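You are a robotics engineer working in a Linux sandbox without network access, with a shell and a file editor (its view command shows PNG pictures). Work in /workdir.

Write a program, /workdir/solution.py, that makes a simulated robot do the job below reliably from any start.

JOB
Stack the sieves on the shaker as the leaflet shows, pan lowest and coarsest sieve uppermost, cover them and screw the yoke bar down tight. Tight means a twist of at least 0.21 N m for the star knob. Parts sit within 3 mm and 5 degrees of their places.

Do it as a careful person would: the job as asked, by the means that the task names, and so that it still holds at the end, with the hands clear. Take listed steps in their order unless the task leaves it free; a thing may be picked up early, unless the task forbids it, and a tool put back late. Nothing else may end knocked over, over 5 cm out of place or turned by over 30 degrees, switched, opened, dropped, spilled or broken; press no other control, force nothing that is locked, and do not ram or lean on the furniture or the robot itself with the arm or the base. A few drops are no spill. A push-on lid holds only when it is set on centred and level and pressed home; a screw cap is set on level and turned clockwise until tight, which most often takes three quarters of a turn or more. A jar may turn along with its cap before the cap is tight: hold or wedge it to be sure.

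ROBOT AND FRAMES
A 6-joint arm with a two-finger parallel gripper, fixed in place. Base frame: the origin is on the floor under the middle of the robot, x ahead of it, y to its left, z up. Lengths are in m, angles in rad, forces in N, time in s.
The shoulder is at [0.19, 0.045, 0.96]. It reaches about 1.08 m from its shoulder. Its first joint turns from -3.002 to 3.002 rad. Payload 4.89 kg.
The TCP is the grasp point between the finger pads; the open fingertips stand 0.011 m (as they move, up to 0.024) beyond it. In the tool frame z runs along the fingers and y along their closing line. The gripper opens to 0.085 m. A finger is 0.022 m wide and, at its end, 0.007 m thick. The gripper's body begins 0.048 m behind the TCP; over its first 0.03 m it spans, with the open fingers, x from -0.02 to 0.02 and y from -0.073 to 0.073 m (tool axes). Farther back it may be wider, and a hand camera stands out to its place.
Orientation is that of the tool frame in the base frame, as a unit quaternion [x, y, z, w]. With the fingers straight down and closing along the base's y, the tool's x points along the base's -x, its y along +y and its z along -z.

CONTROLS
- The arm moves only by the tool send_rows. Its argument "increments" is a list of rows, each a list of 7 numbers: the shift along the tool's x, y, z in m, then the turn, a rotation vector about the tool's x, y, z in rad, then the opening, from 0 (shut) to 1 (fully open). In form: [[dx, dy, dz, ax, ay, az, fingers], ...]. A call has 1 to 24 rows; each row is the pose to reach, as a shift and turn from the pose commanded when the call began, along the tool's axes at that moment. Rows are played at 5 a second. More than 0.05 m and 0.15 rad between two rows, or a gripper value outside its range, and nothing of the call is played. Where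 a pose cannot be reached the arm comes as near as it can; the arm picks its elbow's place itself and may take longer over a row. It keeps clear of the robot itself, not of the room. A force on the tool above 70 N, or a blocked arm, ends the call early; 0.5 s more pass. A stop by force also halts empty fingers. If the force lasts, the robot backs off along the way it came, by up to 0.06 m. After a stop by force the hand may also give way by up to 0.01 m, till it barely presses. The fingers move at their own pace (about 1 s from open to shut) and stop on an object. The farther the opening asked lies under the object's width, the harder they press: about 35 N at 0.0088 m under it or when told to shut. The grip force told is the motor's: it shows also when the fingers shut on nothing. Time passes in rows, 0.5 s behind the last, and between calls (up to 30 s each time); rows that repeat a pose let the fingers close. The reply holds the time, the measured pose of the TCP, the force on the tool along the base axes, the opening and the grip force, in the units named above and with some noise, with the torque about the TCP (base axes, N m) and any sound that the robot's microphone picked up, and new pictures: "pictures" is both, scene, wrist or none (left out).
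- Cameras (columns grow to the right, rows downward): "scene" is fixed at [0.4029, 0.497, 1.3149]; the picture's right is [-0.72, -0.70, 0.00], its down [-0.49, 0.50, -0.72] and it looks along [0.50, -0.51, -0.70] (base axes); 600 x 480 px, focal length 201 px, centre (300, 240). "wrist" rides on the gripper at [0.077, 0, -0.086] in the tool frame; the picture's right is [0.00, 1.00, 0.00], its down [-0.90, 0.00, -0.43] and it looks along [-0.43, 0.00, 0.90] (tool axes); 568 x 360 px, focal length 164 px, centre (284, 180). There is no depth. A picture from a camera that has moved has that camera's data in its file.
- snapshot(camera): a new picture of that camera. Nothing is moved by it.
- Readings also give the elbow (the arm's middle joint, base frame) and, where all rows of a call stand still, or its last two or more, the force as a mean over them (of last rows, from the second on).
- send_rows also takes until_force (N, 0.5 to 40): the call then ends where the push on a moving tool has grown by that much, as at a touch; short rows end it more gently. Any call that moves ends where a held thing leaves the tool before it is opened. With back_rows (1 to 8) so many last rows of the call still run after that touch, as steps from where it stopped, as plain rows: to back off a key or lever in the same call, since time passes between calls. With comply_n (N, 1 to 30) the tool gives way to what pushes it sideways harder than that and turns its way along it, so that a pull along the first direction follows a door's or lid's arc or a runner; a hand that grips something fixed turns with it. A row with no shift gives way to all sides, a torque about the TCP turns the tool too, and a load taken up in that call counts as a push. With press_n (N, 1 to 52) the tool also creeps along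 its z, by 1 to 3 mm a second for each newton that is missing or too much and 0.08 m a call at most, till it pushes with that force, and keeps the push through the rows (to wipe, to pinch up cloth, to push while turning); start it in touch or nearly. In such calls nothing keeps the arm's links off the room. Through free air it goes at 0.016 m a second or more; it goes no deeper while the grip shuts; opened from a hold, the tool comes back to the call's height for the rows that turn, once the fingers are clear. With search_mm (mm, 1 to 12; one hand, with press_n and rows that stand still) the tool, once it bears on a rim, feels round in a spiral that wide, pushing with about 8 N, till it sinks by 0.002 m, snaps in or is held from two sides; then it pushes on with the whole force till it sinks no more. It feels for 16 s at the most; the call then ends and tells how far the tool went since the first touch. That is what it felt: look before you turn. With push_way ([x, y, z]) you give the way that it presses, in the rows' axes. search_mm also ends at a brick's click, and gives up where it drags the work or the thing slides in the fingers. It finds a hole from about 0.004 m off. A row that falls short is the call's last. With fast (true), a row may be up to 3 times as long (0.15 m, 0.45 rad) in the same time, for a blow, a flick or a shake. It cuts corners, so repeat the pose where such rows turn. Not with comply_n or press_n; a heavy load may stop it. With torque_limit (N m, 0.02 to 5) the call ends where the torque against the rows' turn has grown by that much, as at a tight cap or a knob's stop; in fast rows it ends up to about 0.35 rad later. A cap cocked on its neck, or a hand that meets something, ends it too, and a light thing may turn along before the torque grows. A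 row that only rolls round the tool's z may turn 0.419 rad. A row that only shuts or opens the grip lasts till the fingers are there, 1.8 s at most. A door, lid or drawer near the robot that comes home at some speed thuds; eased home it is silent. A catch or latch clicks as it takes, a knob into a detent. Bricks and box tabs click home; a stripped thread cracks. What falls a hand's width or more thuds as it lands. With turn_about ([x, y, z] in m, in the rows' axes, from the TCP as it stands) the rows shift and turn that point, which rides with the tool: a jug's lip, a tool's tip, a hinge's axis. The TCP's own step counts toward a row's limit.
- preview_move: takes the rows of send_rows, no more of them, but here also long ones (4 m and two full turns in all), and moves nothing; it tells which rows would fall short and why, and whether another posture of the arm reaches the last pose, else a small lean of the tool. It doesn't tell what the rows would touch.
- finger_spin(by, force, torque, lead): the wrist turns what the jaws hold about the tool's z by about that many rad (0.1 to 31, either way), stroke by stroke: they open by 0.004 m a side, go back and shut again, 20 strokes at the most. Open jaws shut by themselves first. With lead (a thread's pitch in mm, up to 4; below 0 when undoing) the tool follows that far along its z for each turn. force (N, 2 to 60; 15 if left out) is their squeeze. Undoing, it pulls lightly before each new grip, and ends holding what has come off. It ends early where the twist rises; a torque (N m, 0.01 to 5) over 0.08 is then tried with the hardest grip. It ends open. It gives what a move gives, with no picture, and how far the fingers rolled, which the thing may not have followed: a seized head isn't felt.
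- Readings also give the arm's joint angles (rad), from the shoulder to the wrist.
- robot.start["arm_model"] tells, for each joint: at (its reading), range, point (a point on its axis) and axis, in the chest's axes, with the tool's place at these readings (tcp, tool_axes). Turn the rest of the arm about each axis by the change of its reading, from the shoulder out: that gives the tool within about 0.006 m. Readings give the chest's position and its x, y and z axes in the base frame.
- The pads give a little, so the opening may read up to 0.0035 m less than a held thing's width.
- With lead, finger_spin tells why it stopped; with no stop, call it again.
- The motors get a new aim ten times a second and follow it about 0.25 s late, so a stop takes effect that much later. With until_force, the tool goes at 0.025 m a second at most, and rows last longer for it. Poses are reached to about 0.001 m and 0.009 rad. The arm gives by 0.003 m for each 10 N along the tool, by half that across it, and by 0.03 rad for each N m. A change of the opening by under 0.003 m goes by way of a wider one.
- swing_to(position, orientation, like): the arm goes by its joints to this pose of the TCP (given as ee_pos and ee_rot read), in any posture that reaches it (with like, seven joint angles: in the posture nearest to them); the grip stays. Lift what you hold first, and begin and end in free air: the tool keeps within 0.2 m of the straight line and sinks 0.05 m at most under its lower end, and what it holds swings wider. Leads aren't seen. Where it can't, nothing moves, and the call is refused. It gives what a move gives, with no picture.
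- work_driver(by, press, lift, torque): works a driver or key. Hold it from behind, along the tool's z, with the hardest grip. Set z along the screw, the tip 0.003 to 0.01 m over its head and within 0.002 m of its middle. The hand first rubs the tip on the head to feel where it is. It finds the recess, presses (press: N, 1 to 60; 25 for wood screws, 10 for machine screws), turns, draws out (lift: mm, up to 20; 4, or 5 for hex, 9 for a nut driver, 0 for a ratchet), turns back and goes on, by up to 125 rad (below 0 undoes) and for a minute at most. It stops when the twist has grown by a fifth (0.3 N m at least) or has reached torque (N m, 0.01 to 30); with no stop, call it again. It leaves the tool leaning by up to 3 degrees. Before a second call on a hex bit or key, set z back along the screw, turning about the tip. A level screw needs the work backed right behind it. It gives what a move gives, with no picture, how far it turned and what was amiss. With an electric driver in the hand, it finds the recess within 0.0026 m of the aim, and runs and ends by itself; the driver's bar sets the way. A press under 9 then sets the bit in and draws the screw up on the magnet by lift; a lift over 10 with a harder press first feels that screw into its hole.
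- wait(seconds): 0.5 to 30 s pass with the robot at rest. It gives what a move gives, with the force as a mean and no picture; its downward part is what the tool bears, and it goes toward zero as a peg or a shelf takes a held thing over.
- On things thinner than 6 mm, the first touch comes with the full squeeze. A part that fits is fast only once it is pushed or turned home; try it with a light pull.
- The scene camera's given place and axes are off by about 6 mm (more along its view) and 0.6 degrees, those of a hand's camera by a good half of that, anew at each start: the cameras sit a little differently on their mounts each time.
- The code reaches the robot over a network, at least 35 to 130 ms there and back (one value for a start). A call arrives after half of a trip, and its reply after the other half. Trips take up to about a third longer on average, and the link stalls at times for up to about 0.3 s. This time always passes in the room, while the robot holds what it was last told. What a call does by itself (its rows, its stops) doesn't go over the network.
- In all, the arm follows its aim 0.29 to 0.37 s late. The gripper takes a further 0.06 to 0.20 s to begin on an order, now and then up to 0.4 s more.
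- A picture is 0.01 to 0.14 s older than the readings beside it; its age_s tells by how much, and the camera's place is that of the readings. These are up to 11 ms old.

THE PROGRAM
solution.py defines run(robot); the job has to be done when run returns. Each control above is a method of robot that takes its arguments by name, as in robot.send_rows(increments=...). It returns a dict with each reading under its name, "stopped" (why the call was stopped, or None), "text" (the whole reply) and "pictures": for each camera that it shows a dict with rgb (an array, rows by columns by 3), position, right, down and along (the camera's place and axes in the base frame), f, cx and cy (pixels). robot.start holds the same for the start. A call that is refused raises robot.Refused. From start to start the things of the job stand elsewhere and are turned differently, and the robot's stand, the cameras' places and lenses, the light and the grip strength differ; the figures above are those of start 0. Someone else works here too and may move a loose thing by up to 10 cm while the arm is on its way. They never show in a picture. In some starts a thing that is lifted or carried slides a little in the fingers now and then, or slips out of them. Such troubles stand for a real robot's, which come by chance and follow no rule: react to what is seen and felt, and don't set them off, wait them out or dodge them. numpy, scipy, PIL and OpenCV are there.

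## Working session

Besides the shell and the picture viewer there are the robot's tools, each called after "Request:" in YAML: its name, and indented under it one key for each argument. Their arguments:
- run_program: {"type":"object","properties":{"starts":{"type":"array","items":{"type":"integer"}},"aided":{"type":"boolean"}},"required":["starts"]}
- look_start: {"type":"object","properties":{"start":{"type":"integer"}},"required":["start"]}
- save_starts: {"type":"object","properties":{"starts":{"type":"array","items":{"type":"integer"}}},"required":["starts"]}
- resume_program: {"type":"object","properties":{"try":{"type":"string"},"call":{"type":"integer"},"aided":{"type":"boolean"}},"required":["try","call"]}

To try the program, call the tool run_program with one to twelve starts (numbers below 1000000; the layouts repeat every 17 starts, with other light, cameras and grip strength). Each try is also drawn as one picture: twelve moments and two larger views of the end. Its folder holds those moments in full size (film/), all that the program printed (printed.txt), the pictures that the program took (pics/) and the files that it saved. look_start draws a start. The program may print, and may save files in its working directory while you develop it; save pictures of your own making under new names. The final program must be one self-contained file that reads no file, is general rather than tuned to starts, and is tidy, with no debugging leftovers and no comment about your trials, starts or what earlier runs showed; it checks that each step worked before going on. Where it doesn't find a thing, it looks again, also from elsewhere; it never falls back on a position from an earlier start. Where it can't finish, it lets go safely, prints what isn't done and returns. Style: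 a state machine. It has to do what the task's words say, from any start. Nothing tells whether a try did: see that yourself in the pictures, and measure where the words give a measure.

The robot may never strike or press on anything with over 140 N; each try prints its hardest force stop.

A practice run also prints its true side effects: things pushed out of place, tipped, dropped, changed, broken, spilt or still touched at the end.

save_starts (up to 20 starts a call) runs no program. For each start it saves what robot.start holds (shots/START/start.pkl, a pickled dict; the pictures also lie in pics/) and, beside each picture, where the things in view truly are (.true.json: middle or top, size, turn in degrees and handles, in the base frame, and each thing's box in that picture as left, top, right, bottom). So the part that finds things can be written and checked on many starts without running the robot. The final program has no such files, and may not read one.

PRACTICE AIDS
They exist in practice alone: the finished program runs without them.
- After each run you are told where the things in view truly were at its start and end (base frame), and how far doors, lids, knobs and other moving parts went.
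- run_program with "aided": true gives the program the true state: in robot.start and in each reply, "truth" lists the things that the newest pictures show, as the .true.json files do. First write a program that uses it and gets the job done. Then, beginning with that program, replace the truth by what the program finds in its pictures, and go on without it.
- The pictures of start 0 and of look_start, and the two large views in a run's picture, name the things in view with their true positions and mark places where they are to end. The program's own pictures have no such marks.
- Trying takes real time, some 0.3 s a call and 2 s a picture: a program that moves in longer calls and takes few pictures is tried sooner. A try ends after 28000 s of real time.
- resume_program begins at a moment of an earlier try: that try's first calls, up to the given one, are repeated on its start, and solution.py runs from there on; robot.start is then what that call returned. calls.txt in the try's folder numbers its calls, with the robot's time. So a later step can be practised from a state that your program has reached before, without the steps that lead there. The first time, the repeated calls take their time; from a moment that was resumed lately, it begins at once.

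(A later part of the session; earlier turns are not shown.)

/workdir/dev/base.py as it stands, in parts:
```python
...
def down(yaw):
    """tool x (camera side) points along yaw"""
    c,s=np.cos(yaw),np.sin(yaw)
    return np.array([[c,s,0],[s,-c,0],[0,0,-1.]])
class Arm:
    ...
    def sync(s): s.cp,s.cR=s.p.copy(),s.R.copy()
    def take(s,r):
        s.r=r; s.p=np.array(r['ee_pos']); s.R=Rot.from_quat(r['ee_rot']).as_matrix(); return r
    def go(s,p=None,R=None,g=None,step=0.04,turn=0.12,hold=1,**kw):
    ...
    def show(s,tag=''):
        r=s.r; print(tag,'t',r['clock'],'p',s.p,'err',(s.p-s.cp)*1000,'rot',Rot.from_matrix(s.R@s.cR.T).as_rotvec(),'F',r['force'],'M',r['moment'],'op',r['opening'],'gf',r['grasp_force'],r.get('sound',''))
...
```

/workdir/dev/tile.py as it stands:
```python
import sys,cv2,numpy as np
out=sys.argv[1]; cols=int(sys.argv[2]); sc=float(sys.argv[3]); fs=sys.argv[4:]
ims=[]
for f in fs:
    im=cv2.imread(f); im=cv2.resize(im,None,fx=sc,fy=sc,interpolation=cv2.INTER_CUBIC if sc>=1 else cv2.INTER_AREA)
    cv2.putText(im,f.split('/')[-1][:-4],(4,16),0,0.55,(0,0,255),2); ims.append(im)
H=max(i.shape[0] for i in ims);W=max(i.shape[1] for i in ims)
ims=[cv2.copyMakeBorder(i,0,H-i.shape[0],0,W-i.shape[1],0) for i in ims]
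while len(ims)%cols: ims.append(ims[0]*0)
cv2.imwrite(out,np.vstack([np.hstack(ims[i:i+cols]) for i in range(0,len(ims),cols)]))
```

```bash
cd /workdir; grep -E "^(touch|wait|open |hover|shut|lifted|STOP|\[\{|sound)" runs/005_start1/printed.txt | sed -e "s/'size': \[0.084, 0.084, 0.033\], //; s/'handles.*//" | cut -c1-170 | head -42;  F=(runs/005_start1/pics/*wrist.png); echo ${#F[@]}; python3 dev/tile.py viz/a.png 3 1 ${F[@]:2:4} ${F[@]:8:3} ${F[@]:24:2}
```

```text
shut t 14.3 p [ 0.8494 -0.0895  0.7816] err [-0.3  0.5  0.8] rot [0.    0.002 0.002] F [1.0, 0.5, 0.1] M [-0.03, -0.02, 0.01] op 0.0047 gf 21.6 
lifted t 16.2 p [ 0.8496 -0.0908  0.8012] err [-0.1 -0.8  0.4] rot [0.002 0.002 0.   ] F [-0.1, -0.5, -1.4] M [0.03, 0.0, 0.03] op 0.0047 gf 21.3 
[{'name': 'catch pan', 'centre': [0.851, -0.13, 0.776], 'yaw': -95.0, 'tilt': 0, 'foot_top_z': [0.76, 0.793], 
hover t 29.8 p [0.6001 0.1925 0.8503] err [-0.2724 -0.9815 -0.5   ] rot [ 0.0017 -0.001   0.0017] F [-0.1, 0.1, -0.4] M [-0.03, 0.05, 0.03] op 0.0047 gf 22.0 
[{'name': 'catch pan', 'centre': [0.634, 0.213, 0.826], 'yaw': 25.0, 'tilt': 0, 'foot_top_z': [0.809, 0.842], 
STOP stopped in row 8: the force on the tool changed by as much as was asked; the commanded pose now lies on the row's line, as far along as the tool got
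touch t 31.9 p [0.6002 0.1929 0.8411] err [0. 0. 0.] rot [0. 0. 0.] F [0.7, -0.4, -0.4] M [-0.01, -0.01, -0.06] op 0.0047 gf 21.1 
wait t 33.0 p [0.6002 0.1935 0.8422] err [0.  0.6 1.1] rot [-0.0045  0.0003 -0.001 ] F [0.8, -3.0, 0.0] M [-0.08, 0.0, -0.07] op 0.0047 gf 21.4 
open t 34.6 p [0.5993 0.1939 0.8409] err [-0.9  1.  -0.2] rot [-0.0045  0.0003 -0.001 ] F [0.2, -0.1, 0.1] M [0.02, 0.06, 0.0] op 0.026 gf 0.1 
[{'name': 'catch pan', 'centre': [0.634, 0.212, 0.814], 'yaw': 21.0, 'tilt': 5, 'foot_top_z': [0.793, 0.835], 
shut t 52.1 p [0.4591 0.3698 0.78  ] err [0.1424 1.4369 1.    ] rot [-0.0039 -0.0007 -0.0033] F [-0.2, 0.0, 0.2] M [0.01, 0.03, 0.02] op 0.0046 gf 22.1 
lifted t 54.0 p [0.4585 0.369  0.7975] err [-0.4576  0.6369 -1.5   ] rot [-0.002  -0.0003 -0.0033] F [0.5, -0.2, -1.3] M [0.03, 0.03, 0.01] op 0.0046 gf 21.4 
[{'name': 'dust sieve', 'centre': [0.471, 0.332, 0.774], 'yaw': -41.0, 'tilt': 0, 'foot_top_z': [0.758, 0.791], 
hover t 66.9 p [0.5987 0.1921 0.8783] err [-0.6724  0.6185  0.8   ] rot [-0.0025  0.0037 -0.    ] F [0.5, -0.3, -1.0] M [-0.05, 0.02, 0.02] op 0.0046 gf 21.0 
[{'name': 'dust sieve', 'centre': [0.633, 0.211, 0.855], 'yaw': 59.0, 'tilt': 0, 'foot_top_z': [0.838, 0.872], 
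STOP stopped in row 13: the force on the tool changed by as much as was asked; the commanded pose now lies on the row's line, as far along as the tool got
touch t 70.1 p [0.5996 0.1924 0.8589] err [0. 0. 0.] rot [0. 0. 0.] F [0.4, 0.0, 0.2] M [-0.07, 0.02, 0.04] op 0.0046 gf 21.9 
wait t 71.2 p [0.5996 0.1924 0.8589] err [0. 0. 0.] rot [0. 0. 0.] F [0.1, 0.7, 0.2] M [0.01, -0.04, 0.03] op 0.0046 gf 22.1 
open t 72.8 p [0.5996 0.1924 0.8589] err [0. 0. 0.] rot [0. 0. 0.] F [-0.6, 0.1, 0.4] M [0.01, 0.01, -0.01] op 0.026 gf 0.1 
[{'name': 'dust sieve', 'centre': [0.634, 0.211, 0.835], 'yaw': 59.0, 'tilt': 0, 'foot_top_z': [0.819, 0.852], 
shut t 90.6 p [0.9461 0.0784 0.7811] err [-32.3  19.7   1.2] rot [-0.002  -0.006   0.2105] F [0.2, -0.4, -0.1] M [0.02, 0.0, -0.03] op 0.0045 gf 21.4 
lifted t 92.5 p [0.9462 0.0778 0.7988] err [-32.2  19.1  -1.1] rot [-0.002  -0.006   0.2105] F [0.1, -0.3, -0.7] M [0.06, 0.02, -0.02] op 0.0045 gf 21.0 
[{'name': 'sand sieve', 'centre': [0.954, 0.04, 0.774], 'yaw': 69.0, 'tilt': 0, 'foot_top_z': [0.758, 0.791], 
hover t 106.3 p [0.5987 0.1983 0.9053] err [-64.3724 -51.5815  -1.1   ] rot [-0.0003 -0.0045  0.2111] F [0.3, 0.6, -1.5] M [-0.06, 0.01, 0.02] op 0.0046 gf 21.2 
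[{'name': 'sand sieve', 'centre': [0.628, 0.224, 0.881], 'yaw': -170.0, 'tilt': 1, 'foot_top_z': [0.864, 0.898], 
STOP stopped in row 9: the force on the tool changed by as much as was asked; the commanded pose now lies on the row's line, as far along as the tool got
touch t 108.7 p [0.5963 0.1993 0.8929] err [0. 0. 0.] rot [0. 0. 0.] F [0.6, 0.0, 0.2] M [0.01, 0.07, -0.04] op 0.0046 gf 21.2 
wait t 109.8 p [0.5963 0.1992 0.8929] err [ 0.  -0.1  0. ] rot [0.0008 0.0018 0.    ] F [-0.8, -0.8, 0.6] M [-0.02, 0.03, -0.02] op 0.0046 gf 21.1 
open t 111.5 p [0.5963 0.1992 0.893 ] err [ 0.  -0.1  0.1] rot [0.0008 0.0018 0.    ] F [-0.2, 0.6, 0.3] M [0.04, 0.0, 0.0] op 0.026 gf 0.0 
[{'name': 'sand sieve', 'centre': [0.63, 0.216, 0.865], 'yaw': -169.0, 'tilt': 26, 'foot_top_z': [0.825, 0.904], 
shut t 129.7 p [0.3031 0.3007 0.7813] err [1.  0.7 0.1] rot [ 0.  0. -0.] F [-1.0, 0.6, 0.3] M [0.01, 0.0, -0.02] op 0.0048 gf 21.6 
lifted t 131.6 p [0.3031 0.2993 0.8009] err [ 1.  -0.7 -0.3] rot [ 0.002  0.    -0.   ] F [0.5, 1.2, -1.1] M [0.03, 0.03, 0.01] op 0.0048 gf 21.7 
[{'name': 'grit sieve', 'centre': [0.302, 0.26, 0.776], 'yaw': -106.0, 'tilt': 0, 'foot_top_z': [0.76, 0.793], 
hover t 144.8 p [0.6    0.1912 0.9344] err [ 1.0276 -1.1815  0.1   ] rot [-0.0017  0.001  -0.    ] F [0.7, -0.3, -1.2] M [-0.03, 0.0, 0.01] op 0.0048 gf 21.9 
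[{'name': 'grit sieve', 'centre': [0.634, 0.21, 0.909], 'yaw': 14.0, 'tilt': 0, 'foot_top_z': [0.892, 0.926], 
STOP stopped in row 14: the force on the tool changed by as much as was asked; the commanded pose now lies on the row's line, as far along as the tool got
touch t 148.6 p [0.5994 0.1923 0.91  ] err [0. 0. 0.] rot [0. 0. 0.] F [-0.5, 0.7, 0.7] M [-0.03, 0.01, 0.02] op 0.0048 gf 21.8 
wait t 149.7 p [0.5994 0.1923 0.91  ] err [0. 0. 0.] rot [0. 0. 0.] F [0.1, 0.6, 0.4] M [-0.06, 0.04, 0.0] op 0.0048 gf 21.8 
open t 151.4 p [0.5994 0.1923 0.9101] err [0.  0.  0.1] rot [0. 0. 0.] F [0.1, -0.6, 0.4] M [0.02, 0.01, -0.01] op 0.026 gf 0.1 
[{'name': 'grit sieve', 'centre': [0.634, 0.211, 0.885], 'yaw': 14.0, 'tilt': 0, 'foot_top_z': [0.869, 0.902], 
shut t 168.8 p [0.5827 0.06   0.7813] err [ 0.6 -1.3  2.2] rot [0.004 0.    0.006] F [0.2, 0.6, 0.7] M [0.0, -0.04, 0.01] op 0.0049 gf 22.3 
lifted t 170.7 p [0.5822 0.0617 0.8001] err [0.1 0.4 1. ] rot [0.006 0.    0.004] F [0.1, -0.2, -1.6] M [0.03, -0.01, -0.02] op 0.0049 gf 21.7 
26
```

View /workdir/viz/a.png

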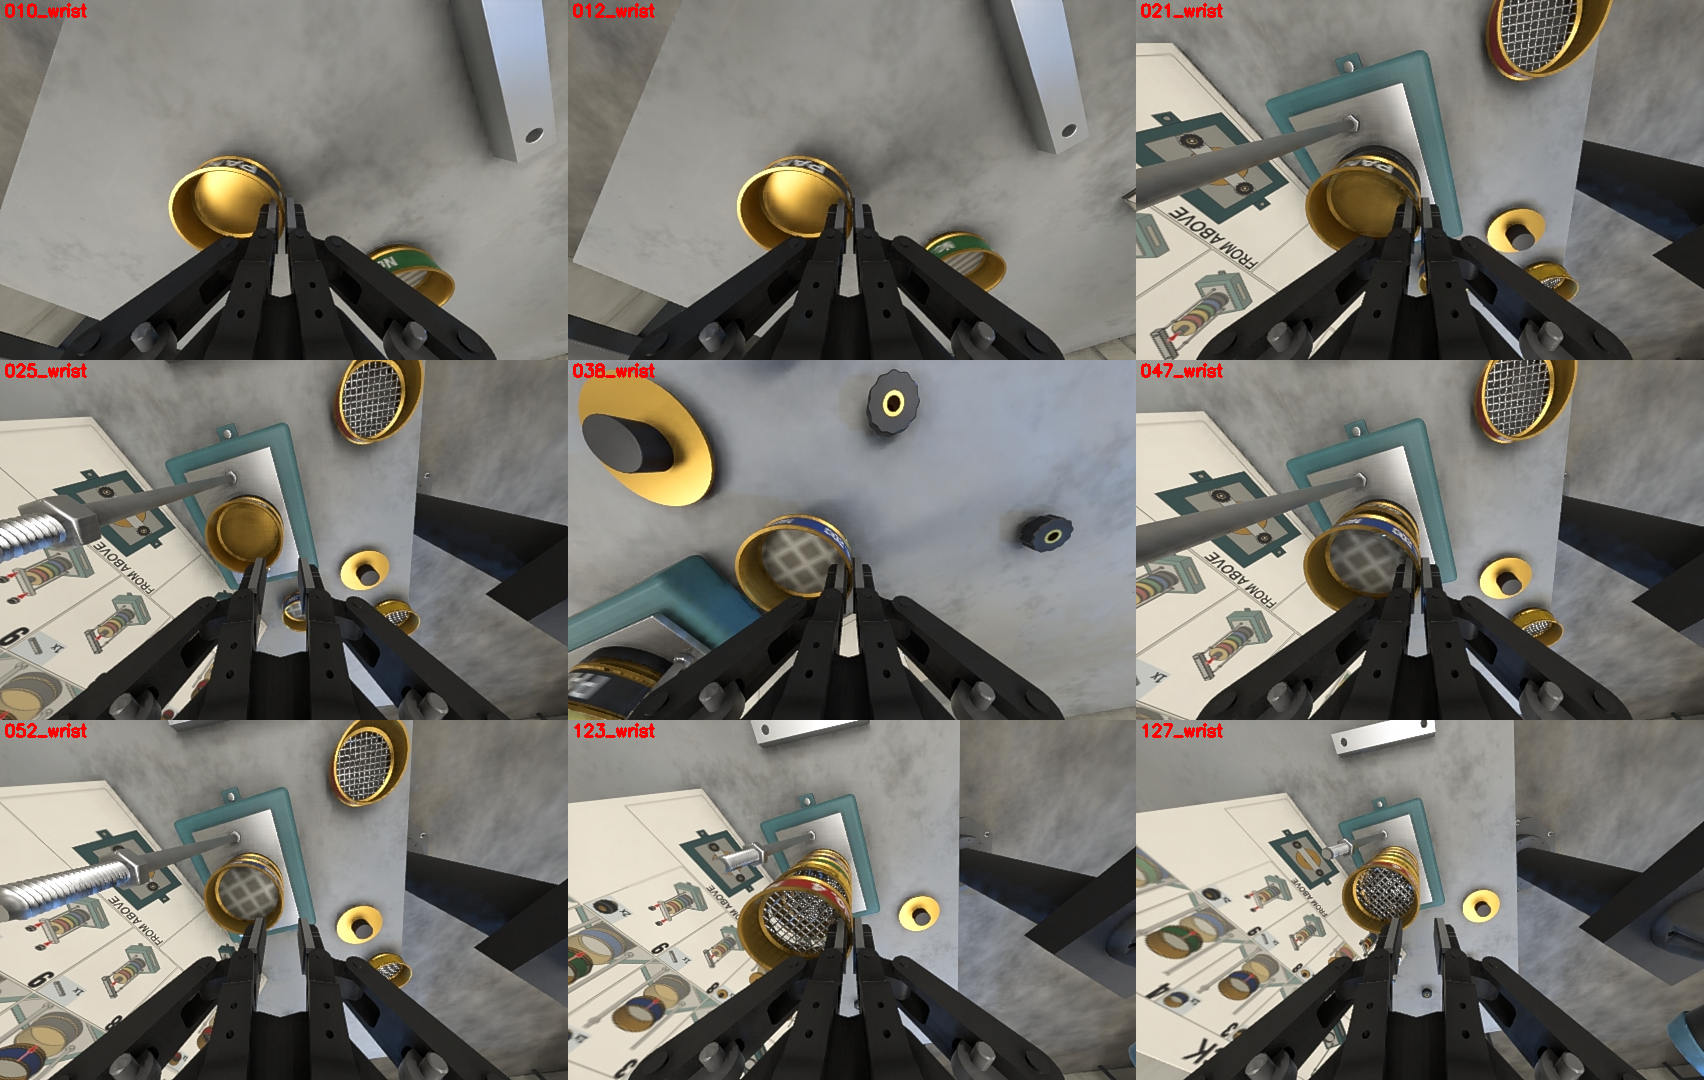

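```bash
cd /workdir; sed -n 40,48p runs/005_start1/calls.txt; cat dev/base.py > solution.py; cat >> solution.py <<'E'
def run(robot):
    a=Arm(robot); a.g=0.3
    print(a.p)
    a.go([a.cp[0],a.cp[1],1.06]); print(a.r['text'])
    R=down(np.pi)
    a.go([0.945,0.076,1.06],R,g=0.35); print(a.r['text']); a.show()
    a.sync()
    a.go([0.6,0.15,1.06],R); a.show(); a.sync()
    p0=a.cp.copy()
    def pos():
        r=robot.snapshot(camera='wrist'); return r
    for ax in range(3):
        out=[]
        for d in [0.5]*6+[-0.5]*6+[0,0,2,-2,0.2,0.2,0.2]:
            v=np.zeros(3);v[ax]=d/1000
            a.go(a.cp+v,hold=1); out.append(np.r_[(a.cp-p0)[ax],a.p-a.cp]*1000)
        print(np.array(out).T.round(1))
E
```

```text
40 71.2 s wait
41 72.8 s send_rows
42 74.7 s send_rows
43 76.4 s send_rows
44 76.5 s snapshot
45 80.6 s send_rows
46 82.9 s send_rows
47 84.2 s send_rows
48 85.3 s send_rows
```

Request:
resume_program:
  try: "runs/005_start1"
  call: 41
  aided: true

```text
start 1: the program ran to its end; ended at 143 s after 60 calls; force stops 0; side effects: none; picture: runs/006_start1/film.png
truly, at the start (base frame, m): catch pan middle [0.85, -0.13, 0.757], turned -96.0 degrees; dust sieve middle [0.473, 0.332, 0.757], turned -41.0 degrees; sand sieve middle [0.945, 0.036, 0.757], turned 54.0 degrees; grit sieve middle [0.304, 0.262, 0.757], turned -104.0 degrees; gravel sieve middle [0.581, 0.021, 0.757], turned -52.0 degrees; sieve cover middle [0.426, 0.204, 0.755], turned -121.0 degrees; yoke bar middle [0.744, 0.044, 0.748], turned 40.0 degrees; star knob middle [0.345, 0.357, 0.749], turned 25.0 degrees; star knob middle [0.38, 0.525, 0.749], turned -45.0 degrees
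truly, at the end (base frame, m): catch pan middle [0.634, 0.211, 0.81], turned 20.0 degrees; dust sieve middle [0.634, 0.211, 0.835], turned 59.0 degrees; sand sieve middle [0.945, 0.036, 0.757], turned 54.0 degrees; grit sieve middle [0.304, 0.262, 0.757], turned -104.0 degrees; gravel sieve middle [0.581, 0.021, 0.757], turned -52.0 degrees; sieve cover middle [0.426, 0.204, 0.755], turned -121.0 degrees; yoke bar middle [0.744, 0.044, 0.748], turned 40.0 degrees; star knob middle [0.345, 0.357, 0.749], turned 25.0 degrees; star knob middle [0.38, 0.525, 0.749], turned -45.0 degrees; leaflet middle [0.736, 0.39, 0.873], turned -32.0 degrees
[0.5995 0.1922 0.8592]
clock: 74.9
ee_pos: [0.5984, 0.1932, 1.0592]
ee_rot: [0.866, -0.501, -0.001, 0.001]
force: [0.6, -0.4, 0.4]
moment: [0.0, 0.02, -0.02]
opening: 0.0257
grasp_force: 0.1
joint angles: [0.108, 0.171, 0.0, 1.597, 1.766, 1.573, -1.983]
elbow: [0.1282, 0.0161, 1.3817]
joints allow a turn about the tool's z of: [4.887, -1.047]
chest position: [0.0001, 0.0003, 0.9601]
chest axes: [[1.0, 0.0, 0.0], [0.0, 1.0, 0.0], [0.0, 0.0, 1.0]]
clock: 79.1
ee_pos: [0.9095, 0.0892, 1.0594]
ee_rot: [-0.106, 0.994, -0.002, 0.002]
force: [-0.5, -0.4, 1.0]
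moment: [0.01, -0.02, 0.02]
opening: 0.0299
grasp_force: 0.1
joint angles: [-0.052, 1.131, 0.0, 0.021, 1.155, 1.574, -0.265]
elbow: [0.4429, -0.0097, 1.1425]
out of reach, approached as far as the arm can: row 17 (row 17: joint 3 at its end (1 is at the shoulder); short by 0.019 m and 0.087 rad)
joints allow a turn about the tool's z of: [3.316, -2.793]
chest position: [0.0001, 0.0003, 0.9601]
chest axes: [[1.0, 0.0, 0.0], [0.0, 1.0, 0.0], [0.0, 0.0, 1.0]]
 t 79.1 p [0.9095 0.0892 1.0594] err [-35.5  13.2  -0.6] rot [-0.004  -0.004   0.2125] F [-0.5, -0.4, 1.0] M [0.01, -0.02, 0.02] op 0.0299 gf 0.1 
 t 81.8 p [0.6006 0.1498 1.0594] err [ 0.6 -0.2 -0.6] rot [-0.002  0.    -0.002] F [0.1, 0.0, -0.3] M [0.02, 0.0, -0.01] op 0.0299 gf 0.2 
[[ 0.5  1.   1.5  2.   2.5  3.   2.5  2.   1.5  1.   0.5  0.   0.   0.   2.   0.   0.2  0.4  0.6]
 [-0.4 -0.9 -0.7 -0.3 -0.8 -1.3 -0.8 -2.  -1.5 -2.4 -2.7 -2.2 -2.2 -2.2 -2.  -1.7 -1.9 -2.1 -2.3]
 [-0.1 -0.2 -0.5  0.2  0.2  0.2  0.2 -0.3 -0.2 -0.2  0.3  0.3  0.3  0.3  0.  -0.2 -0.2  0.   0. ]
 [ 1.   1.   1.8  1.9  2.   1.9  1.9  1.8  1.8  1.9  1.8  1.8  1.8  1.8  1.9  2.   1.9  2.7  2.7]]
[[ 0.5  1.   1.5  2.   2.5  3.   2.5  2.   1.5  1.   0.5  0.   0.   0.   2.   0.   0.2  0.4  0.6]
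 [-1.6 -1.6 -1.9 -1.9 -1.4 -1.4 -1.4 -1.9 -1.9 -1.8 -2.4 -1.7 -1.7 -1.7 -1.9 -1.8 -2.3 -2.3 -1.7]
 [ 0.2 -0.3  0.5 -0.1  0.3 -0.2  0.3 -0.1  0.5  0.9  0.8  0.8  0.9  0.9  0.   0.5 -0.3 -0.5  0.1]
 [ 3.   1.7  1.8  1.9  1.6  1.7  1.6  1.7  1.6  0.7  1.8  1.6  1.7  1.7  1.8  1.9  1.7  1.7  1.7]]
[[ 0.5  1.   1.5  2.   2.5  3.   2.5  2.   1.5  1.   0.5  0.   0.   0.   2.   0.   0.2  0.4  0.6]
 [-1.7 -1.7 -1.7 -1.8 -2.2 -1.8 -2.6 -2.9 -1.9 -2.5 -2.5 -1.6 -1.7 -1.7 -1.9 -1.6 -1.7 -0.9 -1.7]
 [ 0.   0.   0.1  0.  -0.7  0.3  0.8  0.7  1.5  0.9  0.9  0.1  0.1  0.1  0.3  0.4  0.4 -0.5  0.4]
 [ 1.2  0.7  1.3  1.7  2.3  1.6  2.3  1.6  1.3  2.   2.4  1.8  1.8  1.8  1.2  2.2  2.   1.6  1.5]]
```

```bash
cd /workdir; cat >> dev/base.py <<'E'
def unit(a): return np.array([np.cos(a),np.sin(a),0])
def exact(a,p,R=None,tol=0.0004,n=6):
    p=np.array(p,float); R=a.cR if R is None else R
    a.go(p,R,hold=2); 
    for i in range(n):
        e=p-a.p; w=Rot.from_matrix(R@a.R.T).as_rotvec()
        if np.linalg.norm(e[:2])<tol and abs(e[2])<0.001 and np.linalg.norm(w)<0.005: break
        a.go(a.cp+0.8*e,Rot.from_rotvec(0.6*w).as_matrix()@a.cR,hold=1)
    print('   exact',i,(p-a.p)*1000,w)
def truth(a,name):
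    r=a.robot.snapshot(camera='scene'); r2=a.robot.snapshot(camera='wrist')
    T=[t for t in r['truth']+r2['truth'] if t['name']==name]
    T=list({tuple(t['centre']):t for t in T}.values())
    for t in T: print('   TRUE',name,t['centre'],t['yaw'],t['tilt'],t['foot_top_z'])
    return T
E
cat dev/base.py > solution.py; cat >> solution.py <<'E'
def run(robot):
    a=Arm(robot); a.g=0.6
    S=np.array([0.6345,0.2110,0.0]); front=np.radians(224.9)
    c=np.array(truth(a,'sieve cover')[0]['centre'])
    R=down(front)
    a.go([c[0],c[1],1.06],R)
    a.go([c[0],c[1],0.83],hold=2,pictures='wrist')
    exact(a,[c[0],c[1],0.777])
    a.go(g=0,hold=4,pictures='wrist'); a.show('shut')
    a.go([c[0],c[1],1.06]); 
    a.go([S[0],S[1],1.06]); 
    exact(a,[S[0],S[1],0.927+0.037+0.003]); truth(a,'sieve cover')
    a.go(a.cp+[0,0,-0.02],step=0.002,until_force=4); a.show('touch')
    a.go(g=0.6,hold=2); a.go([S[0],S[1],1.02],hold=2); truth(a,'sieve cover')
    a.go([S[0],S[1],1.06])
    t=truth(a,'yoke bar')[0]; c=np.array(t['centre'])
    R=down(np.radians(t['yaw']+180))
    a.go([c[0],c[1],1.06],R)
    a.go([c[0],c[1],0.83],hold=2,pictures='wrist')
    exact(a,[c[0],c[1],0.767])
    a.go(g=0,hold=4,pictures='wrist'); a.show('shut')
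    a.go([c[0],c[1],1.06]); 
    R=down(front-np.pi/2)
    a.go([S[0],S[1],1.06],R); 
    exact(a,[S[0],S[1],1.02],R); truth(a,'yoke bar')
    exact(a,[S[0],S[1],1.007],R); truth(a,'yoke bar')
    a.go(a.cp+[0,0,-0.04],step=0.002,until_force=4); a.show('touch'); truth(a,'yoke bar')
E
```

```text
(no output)
```

Request:
resume_program:
  try: "runs/005_start1"
  call: 106
  aided: true

```text
start 1: the program ran to its end; ended at 259 s after 55 calls; force stops 0; side effects: shaker yoke is still touched; picture: runs/007_start1/film.png
truly, at the start (base frame, m): catch pan middle [0.85, -0.13, 0.757], turned -96.0 degrees; dust sieve middle [0.473, 0.332, 0.757], turned -41.0 degrees; sand sieve middle [0.945, 0.036, 0.757], turned 54.0 degrees; grit sieve middle [0.304, 0.262, 0.757], turned -104.0 degrees; gravel sieve middle [0.581, 0.021, 0.757], turned -52.0 degrees; sieve cover middle [0.426, 0.204, 0.755], turned -121.0 degrees; yoke bar middle [0.744, 0.044, 0.748], turned 40.0 degrees; star knob middle [0.345, 0.357, 0.749], turned 25.0 degrees; star knob middle [0.38, 0.525, 0.749], turned -45.0 degrees
truly, at the end (base frame, m): catch pan middle [0.634, 0.211, 0.81], turned 20.0 degrees; dust sieve middle [0.634, 0.211, 0.835], turned 59.0 degrees; sand sieve middle [0.633, 0.211, 0.86], turned -174.0 degrees; grit sieve middle [0.634, 0.211, 0.885], turned 14.0 degrees; gravel sieve middle [0.635, 0.211, 0.91], turned 70.0 degrees; sieve cover middle [0.635, 0.211, 0.934], turned -121.0 degrees; yoke bar middle [0.634, 0.212, 0.96], turned -45.0 degrees; star knob middle [0.345, 0.357, 0.749], turned 25.0 degrees; leaflet middle [0.736, 0.39, 0.873], turned -32.0 degrees
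   TRUE sieve cover [0.426, 0.204, 0.755] -121.0 0 [0.74, 0.771]
   exact 2 [-0.3  0.2 -0.2] [ 0.0045 -0.0003 -0.0022]
shut t 204.4 p [0.4254 0.2042 0.7772] err [ 0.12  1.64 -1.48] rot [-0.0057 -0.0041  0.0049] F [1.0, 0.7, 0.5] M [-0.03, 0.04, 0.01] op 0.0315 gf 23.7 
   exact 5 [-0.1 -0.5  0.6] [ 0.0024 -0.0038 -0.0049]
   TRUE sieve cover [0.635, 0.212, 0.945] -121.0 0 [0.929, 0.961]
STOP stopped in row 9: the force on the tool changed by as much as was asked; the commanded pose now lies on the row's line, as far along as the tool got
touch t 219.6 p [0.6353 0.2111 0.956 ] err [0. 0. 0.] rot [0. 0. 0.] F [0.2, 0.3, 0.1] M [-0.06, 0.04, 0.06] op 0.0315 gf 23.8 
   TRUE sieve cover [0.635, 0.211, 0.934] -121.0 0 [0.919, 0.95]
   TRUE yoke bar [0.744, 0.044, 0.748] 40.0 0 [0.74, 0.756]
   exact 5 [-0.1 -0.4 -0.5] [-0.0038 -0.0014  0.0047]
shut t 238.8 p [0.7436 0.0448 0.7676] err [-0.64  1.12 -2.2 ] rot [ 0.0075  0.0015 -0.0036] F [-0.3, 0.0, 0.4] M [0.02, -0.1, 0.01] op 0.0241 gf 23.7 
   exact 5 [-0.2  1.3  0.6] [ 0.      0.     -0.0013]
   TRUE yoke bar [0.635, 0.21, 1.0] -45.0 0 [0.992, 1.008]
   exact 1 [-0.1  0.   0.4] [ 0.      0.     -0.0013]
   TRUE yoke bar [0.635, 0.211, 0.987] -45.0 0 [0.979, 0.995]
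STOP stopped in row 16: the force on the tool changed by as much as was asked; the commanded pose now lies on the row's line, as far along as the tool got
touch t 259.2 p [0.6343 0.2115 0.9795] err [0. 0. 0.] rot [0. 0. 0.] F [0.3, 0.1, -1.5] M [0.01, 0.01, 0.01] op 0.0241 gf 23.6 
   TRUE yoke bar [0.634, 0.212, 0.96] -45.0 0 [0.952, 0.968]
```

```bash
cd /workdir; F=(runs/007_start1/pics/*wrist.png); echo ${#F[@]}; python3 dev/tile.py viz/a.png 3 1 ${F[@]: -11:5} ${F[@]: -4:4}; cat dev/base.py > solution.py; cat >> solution.py <<'E'
def run(robot):
    a=Arm(robot)
    S=np.array([0.6345,0.2110,0.0]); front=np.radians(224.9)
    a.go(g=0.6,hold=2); a.go([S[0],S[1],1.03],hold=2); truth(a,'yoke bar')
    a.go([S[0],S[1],1.06])
    for c,side in (([0.345, 0.357],1),([0.38, 0.525],-1)):
        R=down(front)
        a.go([c[0],c[1],1.06],R,g=0.6)
        a.go([c[0],c[1],0.83],hold=2,pictures='wrist')
        exact(a,[c[0],c[1],0.767],R)
        a.go(g=0,hold=4,pictures='wrist'); a.show('shut')
        a.go([c[0],c[1],1.06]); 
        q=S+unit(front+side*np.pi/2)*0.062
        a.go([q[0],q[1],1.06]); 
        exact(a,[q[0],q[1],1.015],R); truth(a,'star knob')
        a.go(a.cp+[0,0,-0.03],step=0.002,until_force=4); a.show('touch'); truth(a,'star knob')
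        for i in range(3):
            r=a.take(robot.finger_spin(by=12,force=15,torque=0.3,lead=1.25)); a.sync(); a.show('spin'); print([l for l in r['text'].split('\n') if not l.startswith(('chest','ee_','force','moment','elbow','clock'))], r.keys())
            truth(a,'star knob')
            if r['stopped']: break
        a.go(g=0.6,hold=2); a.go([q[0],q[1],1.06],pictures='wrist')
    truth(a,'yoke bar')
E
```

```text
11
```

View /workdir/viz/a.png

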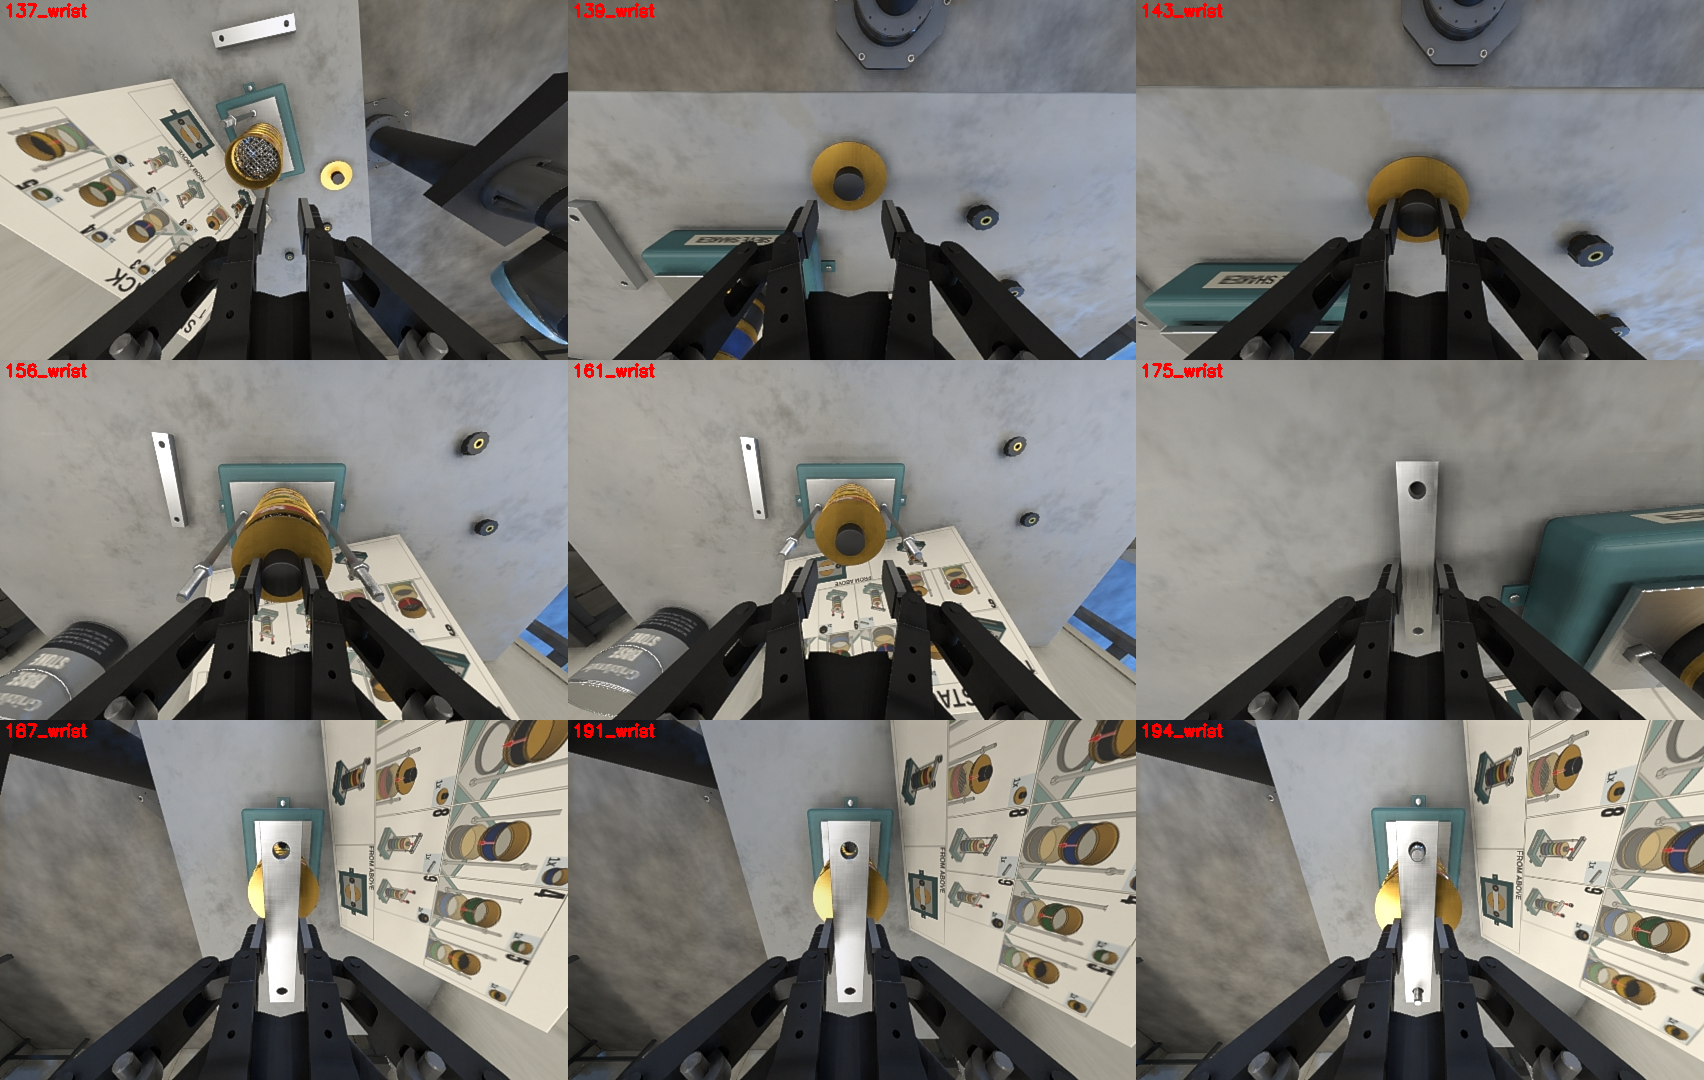

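```bash
cd /workdir; tail -2 runs/007_start1/calls.txt; head -2 runs/007_start1/calls.txt
```

```text
160 259.2 s snapshot
161 259.3 s snapshot
1 1.7 s send_rows
2 1.7 s snapshot
```

Request:
resume_program:
  try: "runs/007_start1"
  call: 161
  aided: true

```text
start 1: the program ran to its end; ended at 495 s after 63 calls; force stops 0; side effects: none; picture: runs/008_start1/film.png
truly, at the start (base frame, m): catch pan middle [0.85, -0.13, 0.757], turned -96.0 degrees; dust sieve middle [0.473, 0.332, 0.757], turned -41.0 degrees; sand sieve middle [0.945, 0.036, 0.757], turned 54.0 degrees; grit sieve middle [0.304, 0.262, 0.757], turned -104.0 degrees; gravel sieve middle [0.581, 0.021, 0.757], turned -52.0 degrees; sieve cover middle [0.426, 0.204, 0.755], turned -121.0 degrees; yoke bar middle [0.744, 0.044, 0.748], turned 40.0 degrees; star knob middle [0.345, 0.357, 0.749], turned 25.0 degrees; star knob middle [0.38, 0.525, 0.749], turned -45.0 degrees
truly, at the end (base frame, m): catch pan middle [0.634, 0.211, 0.81], turned 20.0 degrees; dust sieve middle [0.634, 0.211, 0.835], turned 59.0 degrees; sand sieve middle [0.633, 0.211, 0.86], turned -174.0 degrees; grit sieve middle [0.634, 0.211, 0.885], turned 14.0 degrees; gravel sieve middle [0.635, 0.211, 0.91], turned 70.0 degrees; sieve cover middle [0.635, 0.211, 0.934], turned -121.0 degrees; yoke bar middle [0.634, 0.212, 0.958], turned -45.0 degrees; star knob middle [0.551, 0.073, 0.749], turned 73.0 degrees; star knob middle [0.591, 0.255, 0.976], turned 56.0 degrees; leaflet middle [0.736, 0.39, 0.873], turned -32.0 degrees
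   TRUE star knob [0.59, 0.255, 0.996] -45.0 1 [0.987, 1.005]
STOP stopped in row 9: the force on the tool changed by as much as was asked; the commanded pose now lies on the row's line, as far along as the tool got
touch t 343.9 p [0.5905 0.2544 1.002 ] err [0. 0. 0.] rot [0. 0. 0.] F [3.4, 1.3, 0.1] M [0.01, -0.06, 0.02] op 0.0323 gf 23.8 
   TRUE star knob [0.551, 0.073, 0.749] 73.0 180 [0.74, 0.758]
   TRUE star knob [0.591, 0.254, 0.985] -45.0 0 [0.975, 0.994]
spin t 387.3 p [0.591  0.2548 1.0008] err [0. 0. 0.] rot [0. 0. 0.] F [-0.1, 0.3, -0.6] M [0.02, 0.02, 0.01] op 0.0479 gf 0.0 
['mean force: [-0.07, 0.16, 0.02]', 'opening: 0.0479', 'grasp_force: 0.0', 'joint angles: [0.218, 0.241, 0.0, 1.67, 1.922, 1.571, 2.0]', 'fingers rolled: 12.008', 'strokes: 5'] dict_keys(['stopped', 'text', 'clock', 'ee_pos', 'ee_rot', 'force', 'mean force', 'moment', 'opening', 'grasp_force', 'joint angles', 'elbow', 'chest position', 'chest axes', 'fingers rolled', 'strokes', 'truth', 'pictures'])
   TRUE star knob [0.551, 0.073, 0.749] 73.0 180 [0.74, 0.758]
   TRUE star knob [0.591, 0.255, 0.981] -11.0 0 [0.972, 0.99]
spin t 439.5 p [0.591  0.255  0.9998] err [0. 0. 0.] rot [0. 0. 0.] F [0.1, -0.5, -0.6] M [0.02, 0.02, 0.01] op 0.0479 gf 0.0 
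['mean force: [0.21, 0.03, -0.01]', 'opening: 0.0479', 'grasp_force: 0.0', 'joint angles: [0.222, 0.246, 0.0, 1.663, 1.913, 1.578, 1.443]', 'fingers rolled: 12.008', 'strokes: 5'] dict_keys(['stopped', 'text', 'clock', 'ee_pos', 'ee_rot', 'force', 'mean force', 'moment', 'opening', 'grasp_force', 'joint angles', 'elbow', 'chest position', 'chest axes', 'fingers rolled', 'strokes', 'truth', 'pictures'])
   TRUE star knob [0.551, 0.073, 0.749] 73.0 180 [0.74, 0.758]
   TRUE star knob [0.591, 0.255, 0.979] 22.0 0 [0.97, 0.988]
spin t 492.1 p [0.5916 0.2545 0.9977] err [0. 0. 0.] rot [0. 0. 0.] F [0.2, 0.5, 0.3] M [-0.01, 0.0, 0.04] op 0.0479 gf 0.0 
['mean force: [0.04, -0.25, -0.04]', 'opening: 0.0479', 'grasp_force: 0.0', 'joint angles: [0.223, 0.255, 0.0, 1.656, 1.904, 1.585, 0.869]', 'fingers rolled: 12.008', 'strokes: 5'] dict_keys(['stopped', 'text', 'clock', 'ee_pos', 'ee_rot', 'force', 'mean force', 'moment', 'opening', 'grasp_force', 'joint angles', 'elbow', 'chest position', 'chest axes', 'fingers rolled', 'strokes', 'truth', 'pictures'])
   TRUE star knob [0.551, 0.073, 0.749] 73.0 180 [0.74, 0.758]
   TRUE star knob [0.591, 0.255, 0.976] 56.0 0 [0.967, 0.985]
   TRUE yoke bar [0.634, 0.212, 0.958] -45.0 0 [0.95, 0.966]
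```

```bash
cd /workdir; cut -c1-200 runs/008_start1/printed.txt | grep -v "^\['mean" | head -26; F=(runs/008_start1/pics/*wrist.png); echo ${#F[@]}; python3 dev/tile.py viz/a.png 3 1 ${F[@]:0:6} ${F[@]:10:6}
```

```text
   TRUE yoke bar [0.634, 0.212, 0.958] -45.0 0 [0.95, 0.966]
   exact 1 [ 0.1 -0.2  0.7] [-0.0029 -0.0034 -0.0004]
shut t 274.6 p [0.3457 0.3567 0.7664] err [1.5  1.14 2.92] rot [0.0047 0.0054 0.0006] F [0.4, 0.5, 0.3] M [0.0, -0.01, 0.0] op 0.0313 gf 24.1 
   exact 3 [ 0.264   0.2829 -0.5   ] [-0.0029 -0.0034 -0.0004]
   TRUE star knob [0.678, 0.167, 0.998] 26.0 0 [0.989, 1.007]
   TRUE star knob [0.38, 0.525, 0.749] -45.0 0 [0.74, 0.758]
STOP stopped in row 8: the force on the tool changed by as much as was asked; the commanded pose now lies on the row's line, as far along as the tool got
touch t 287.0 p [0.6764 0.1669 1.0043] err [0. 0. 0.] rot [0. 0. 0.] F [-0.7, -0.3, 0.3] M [0.01, -0.02, -0.02] op 0.0313 gf 23.4 
   TRUE star knob [0.676, 0.167, 0.987] 26.0 0 [0.978, 0.996]
   TRUE star knob [0.38, 0.525, 0.749] -45.0 0 [0.74, 0.758]
spin t 309.3 p [0.676 0.166 1.002] err [0. 0. 0.] rot [0. 0. 0.] F [-0.9, -0.1, 0.3] M [-0.03, -0.02, -0.01] op 0.0 gf 19.6 
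   TRUE star knob [0.551, 0.073, 0.749] 73.0 180 [0.74, 0.758]
   TRUE star knob [0.38, 0.525, 0.749] -45.0 0 [0.74, 0.758]
   exact 5 [ 0.1 -0.1  0. ] [-0.0003 -0.0045 -0.0022]
shut t 328.2 p [0.3799 0.5251 0.7671] err [-0.82  0.02  0.18] rot [ 0.0008 -0.004   0.0016] F [0.4, 0.1, -0.2] M [0.0, 0.0, 0.02] op 0.0323 gf 23.7 
   exact 5 [0.536  0.1171 0.5   ] [-0.0034  0.0029  0.0041]
   TRUE star knob [0.551, 0.073, 0.749] 73.0 180 [0.74, 0.758]
   TRUE star knob [0.59, 0.255, 0.996] -45.0 1 [0.987, 1.005]
STOP stopped in row 9: the force on the tool changed by as much as was asked; the commanded pose now lies on the row's line, as far along as the tool got
touch t 343.9 p [0.5905 0.2544 1.002 ] err [0. 0. 0.] rot [0. 0. 0.] F [3.4, 1.3, 0.1] M [0.01, -0.06, 0.02] op 0.0323 gf 23.8 
   TRUE star knob [0.551, 0.073, 0.749] 73.0 180 [0.74, 0.758]
   TRUE star knob [0.591, 0.254, 0.985] -45.0 0 [0.975, 0.994]
spin t 387.3 p [0.591  0.2548 1.0008] err [0. 0. 0.] rot [0. 0. 0.] F [-0.1, 0.3, -0.6] M [0.02, 0.02, 0.01] op 0.0479 gf 0.0 
   TRUE star knob [0.551, 0.073, 0.749] 73.0 180 [0.74, 0.758]
   TRUE star knob [0.591, 0.255, 0.981] -11.0 0 [0.972, 0.99]
spin t 439.5 p [0.591  0.255  0.9998] err [0. 0. 0.] rot [0. 0. 0.] F [0.1, -0.5, -0.6] M [0.02, 0.02, 0.01] op 0.0479 gf 0.0 
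17
```

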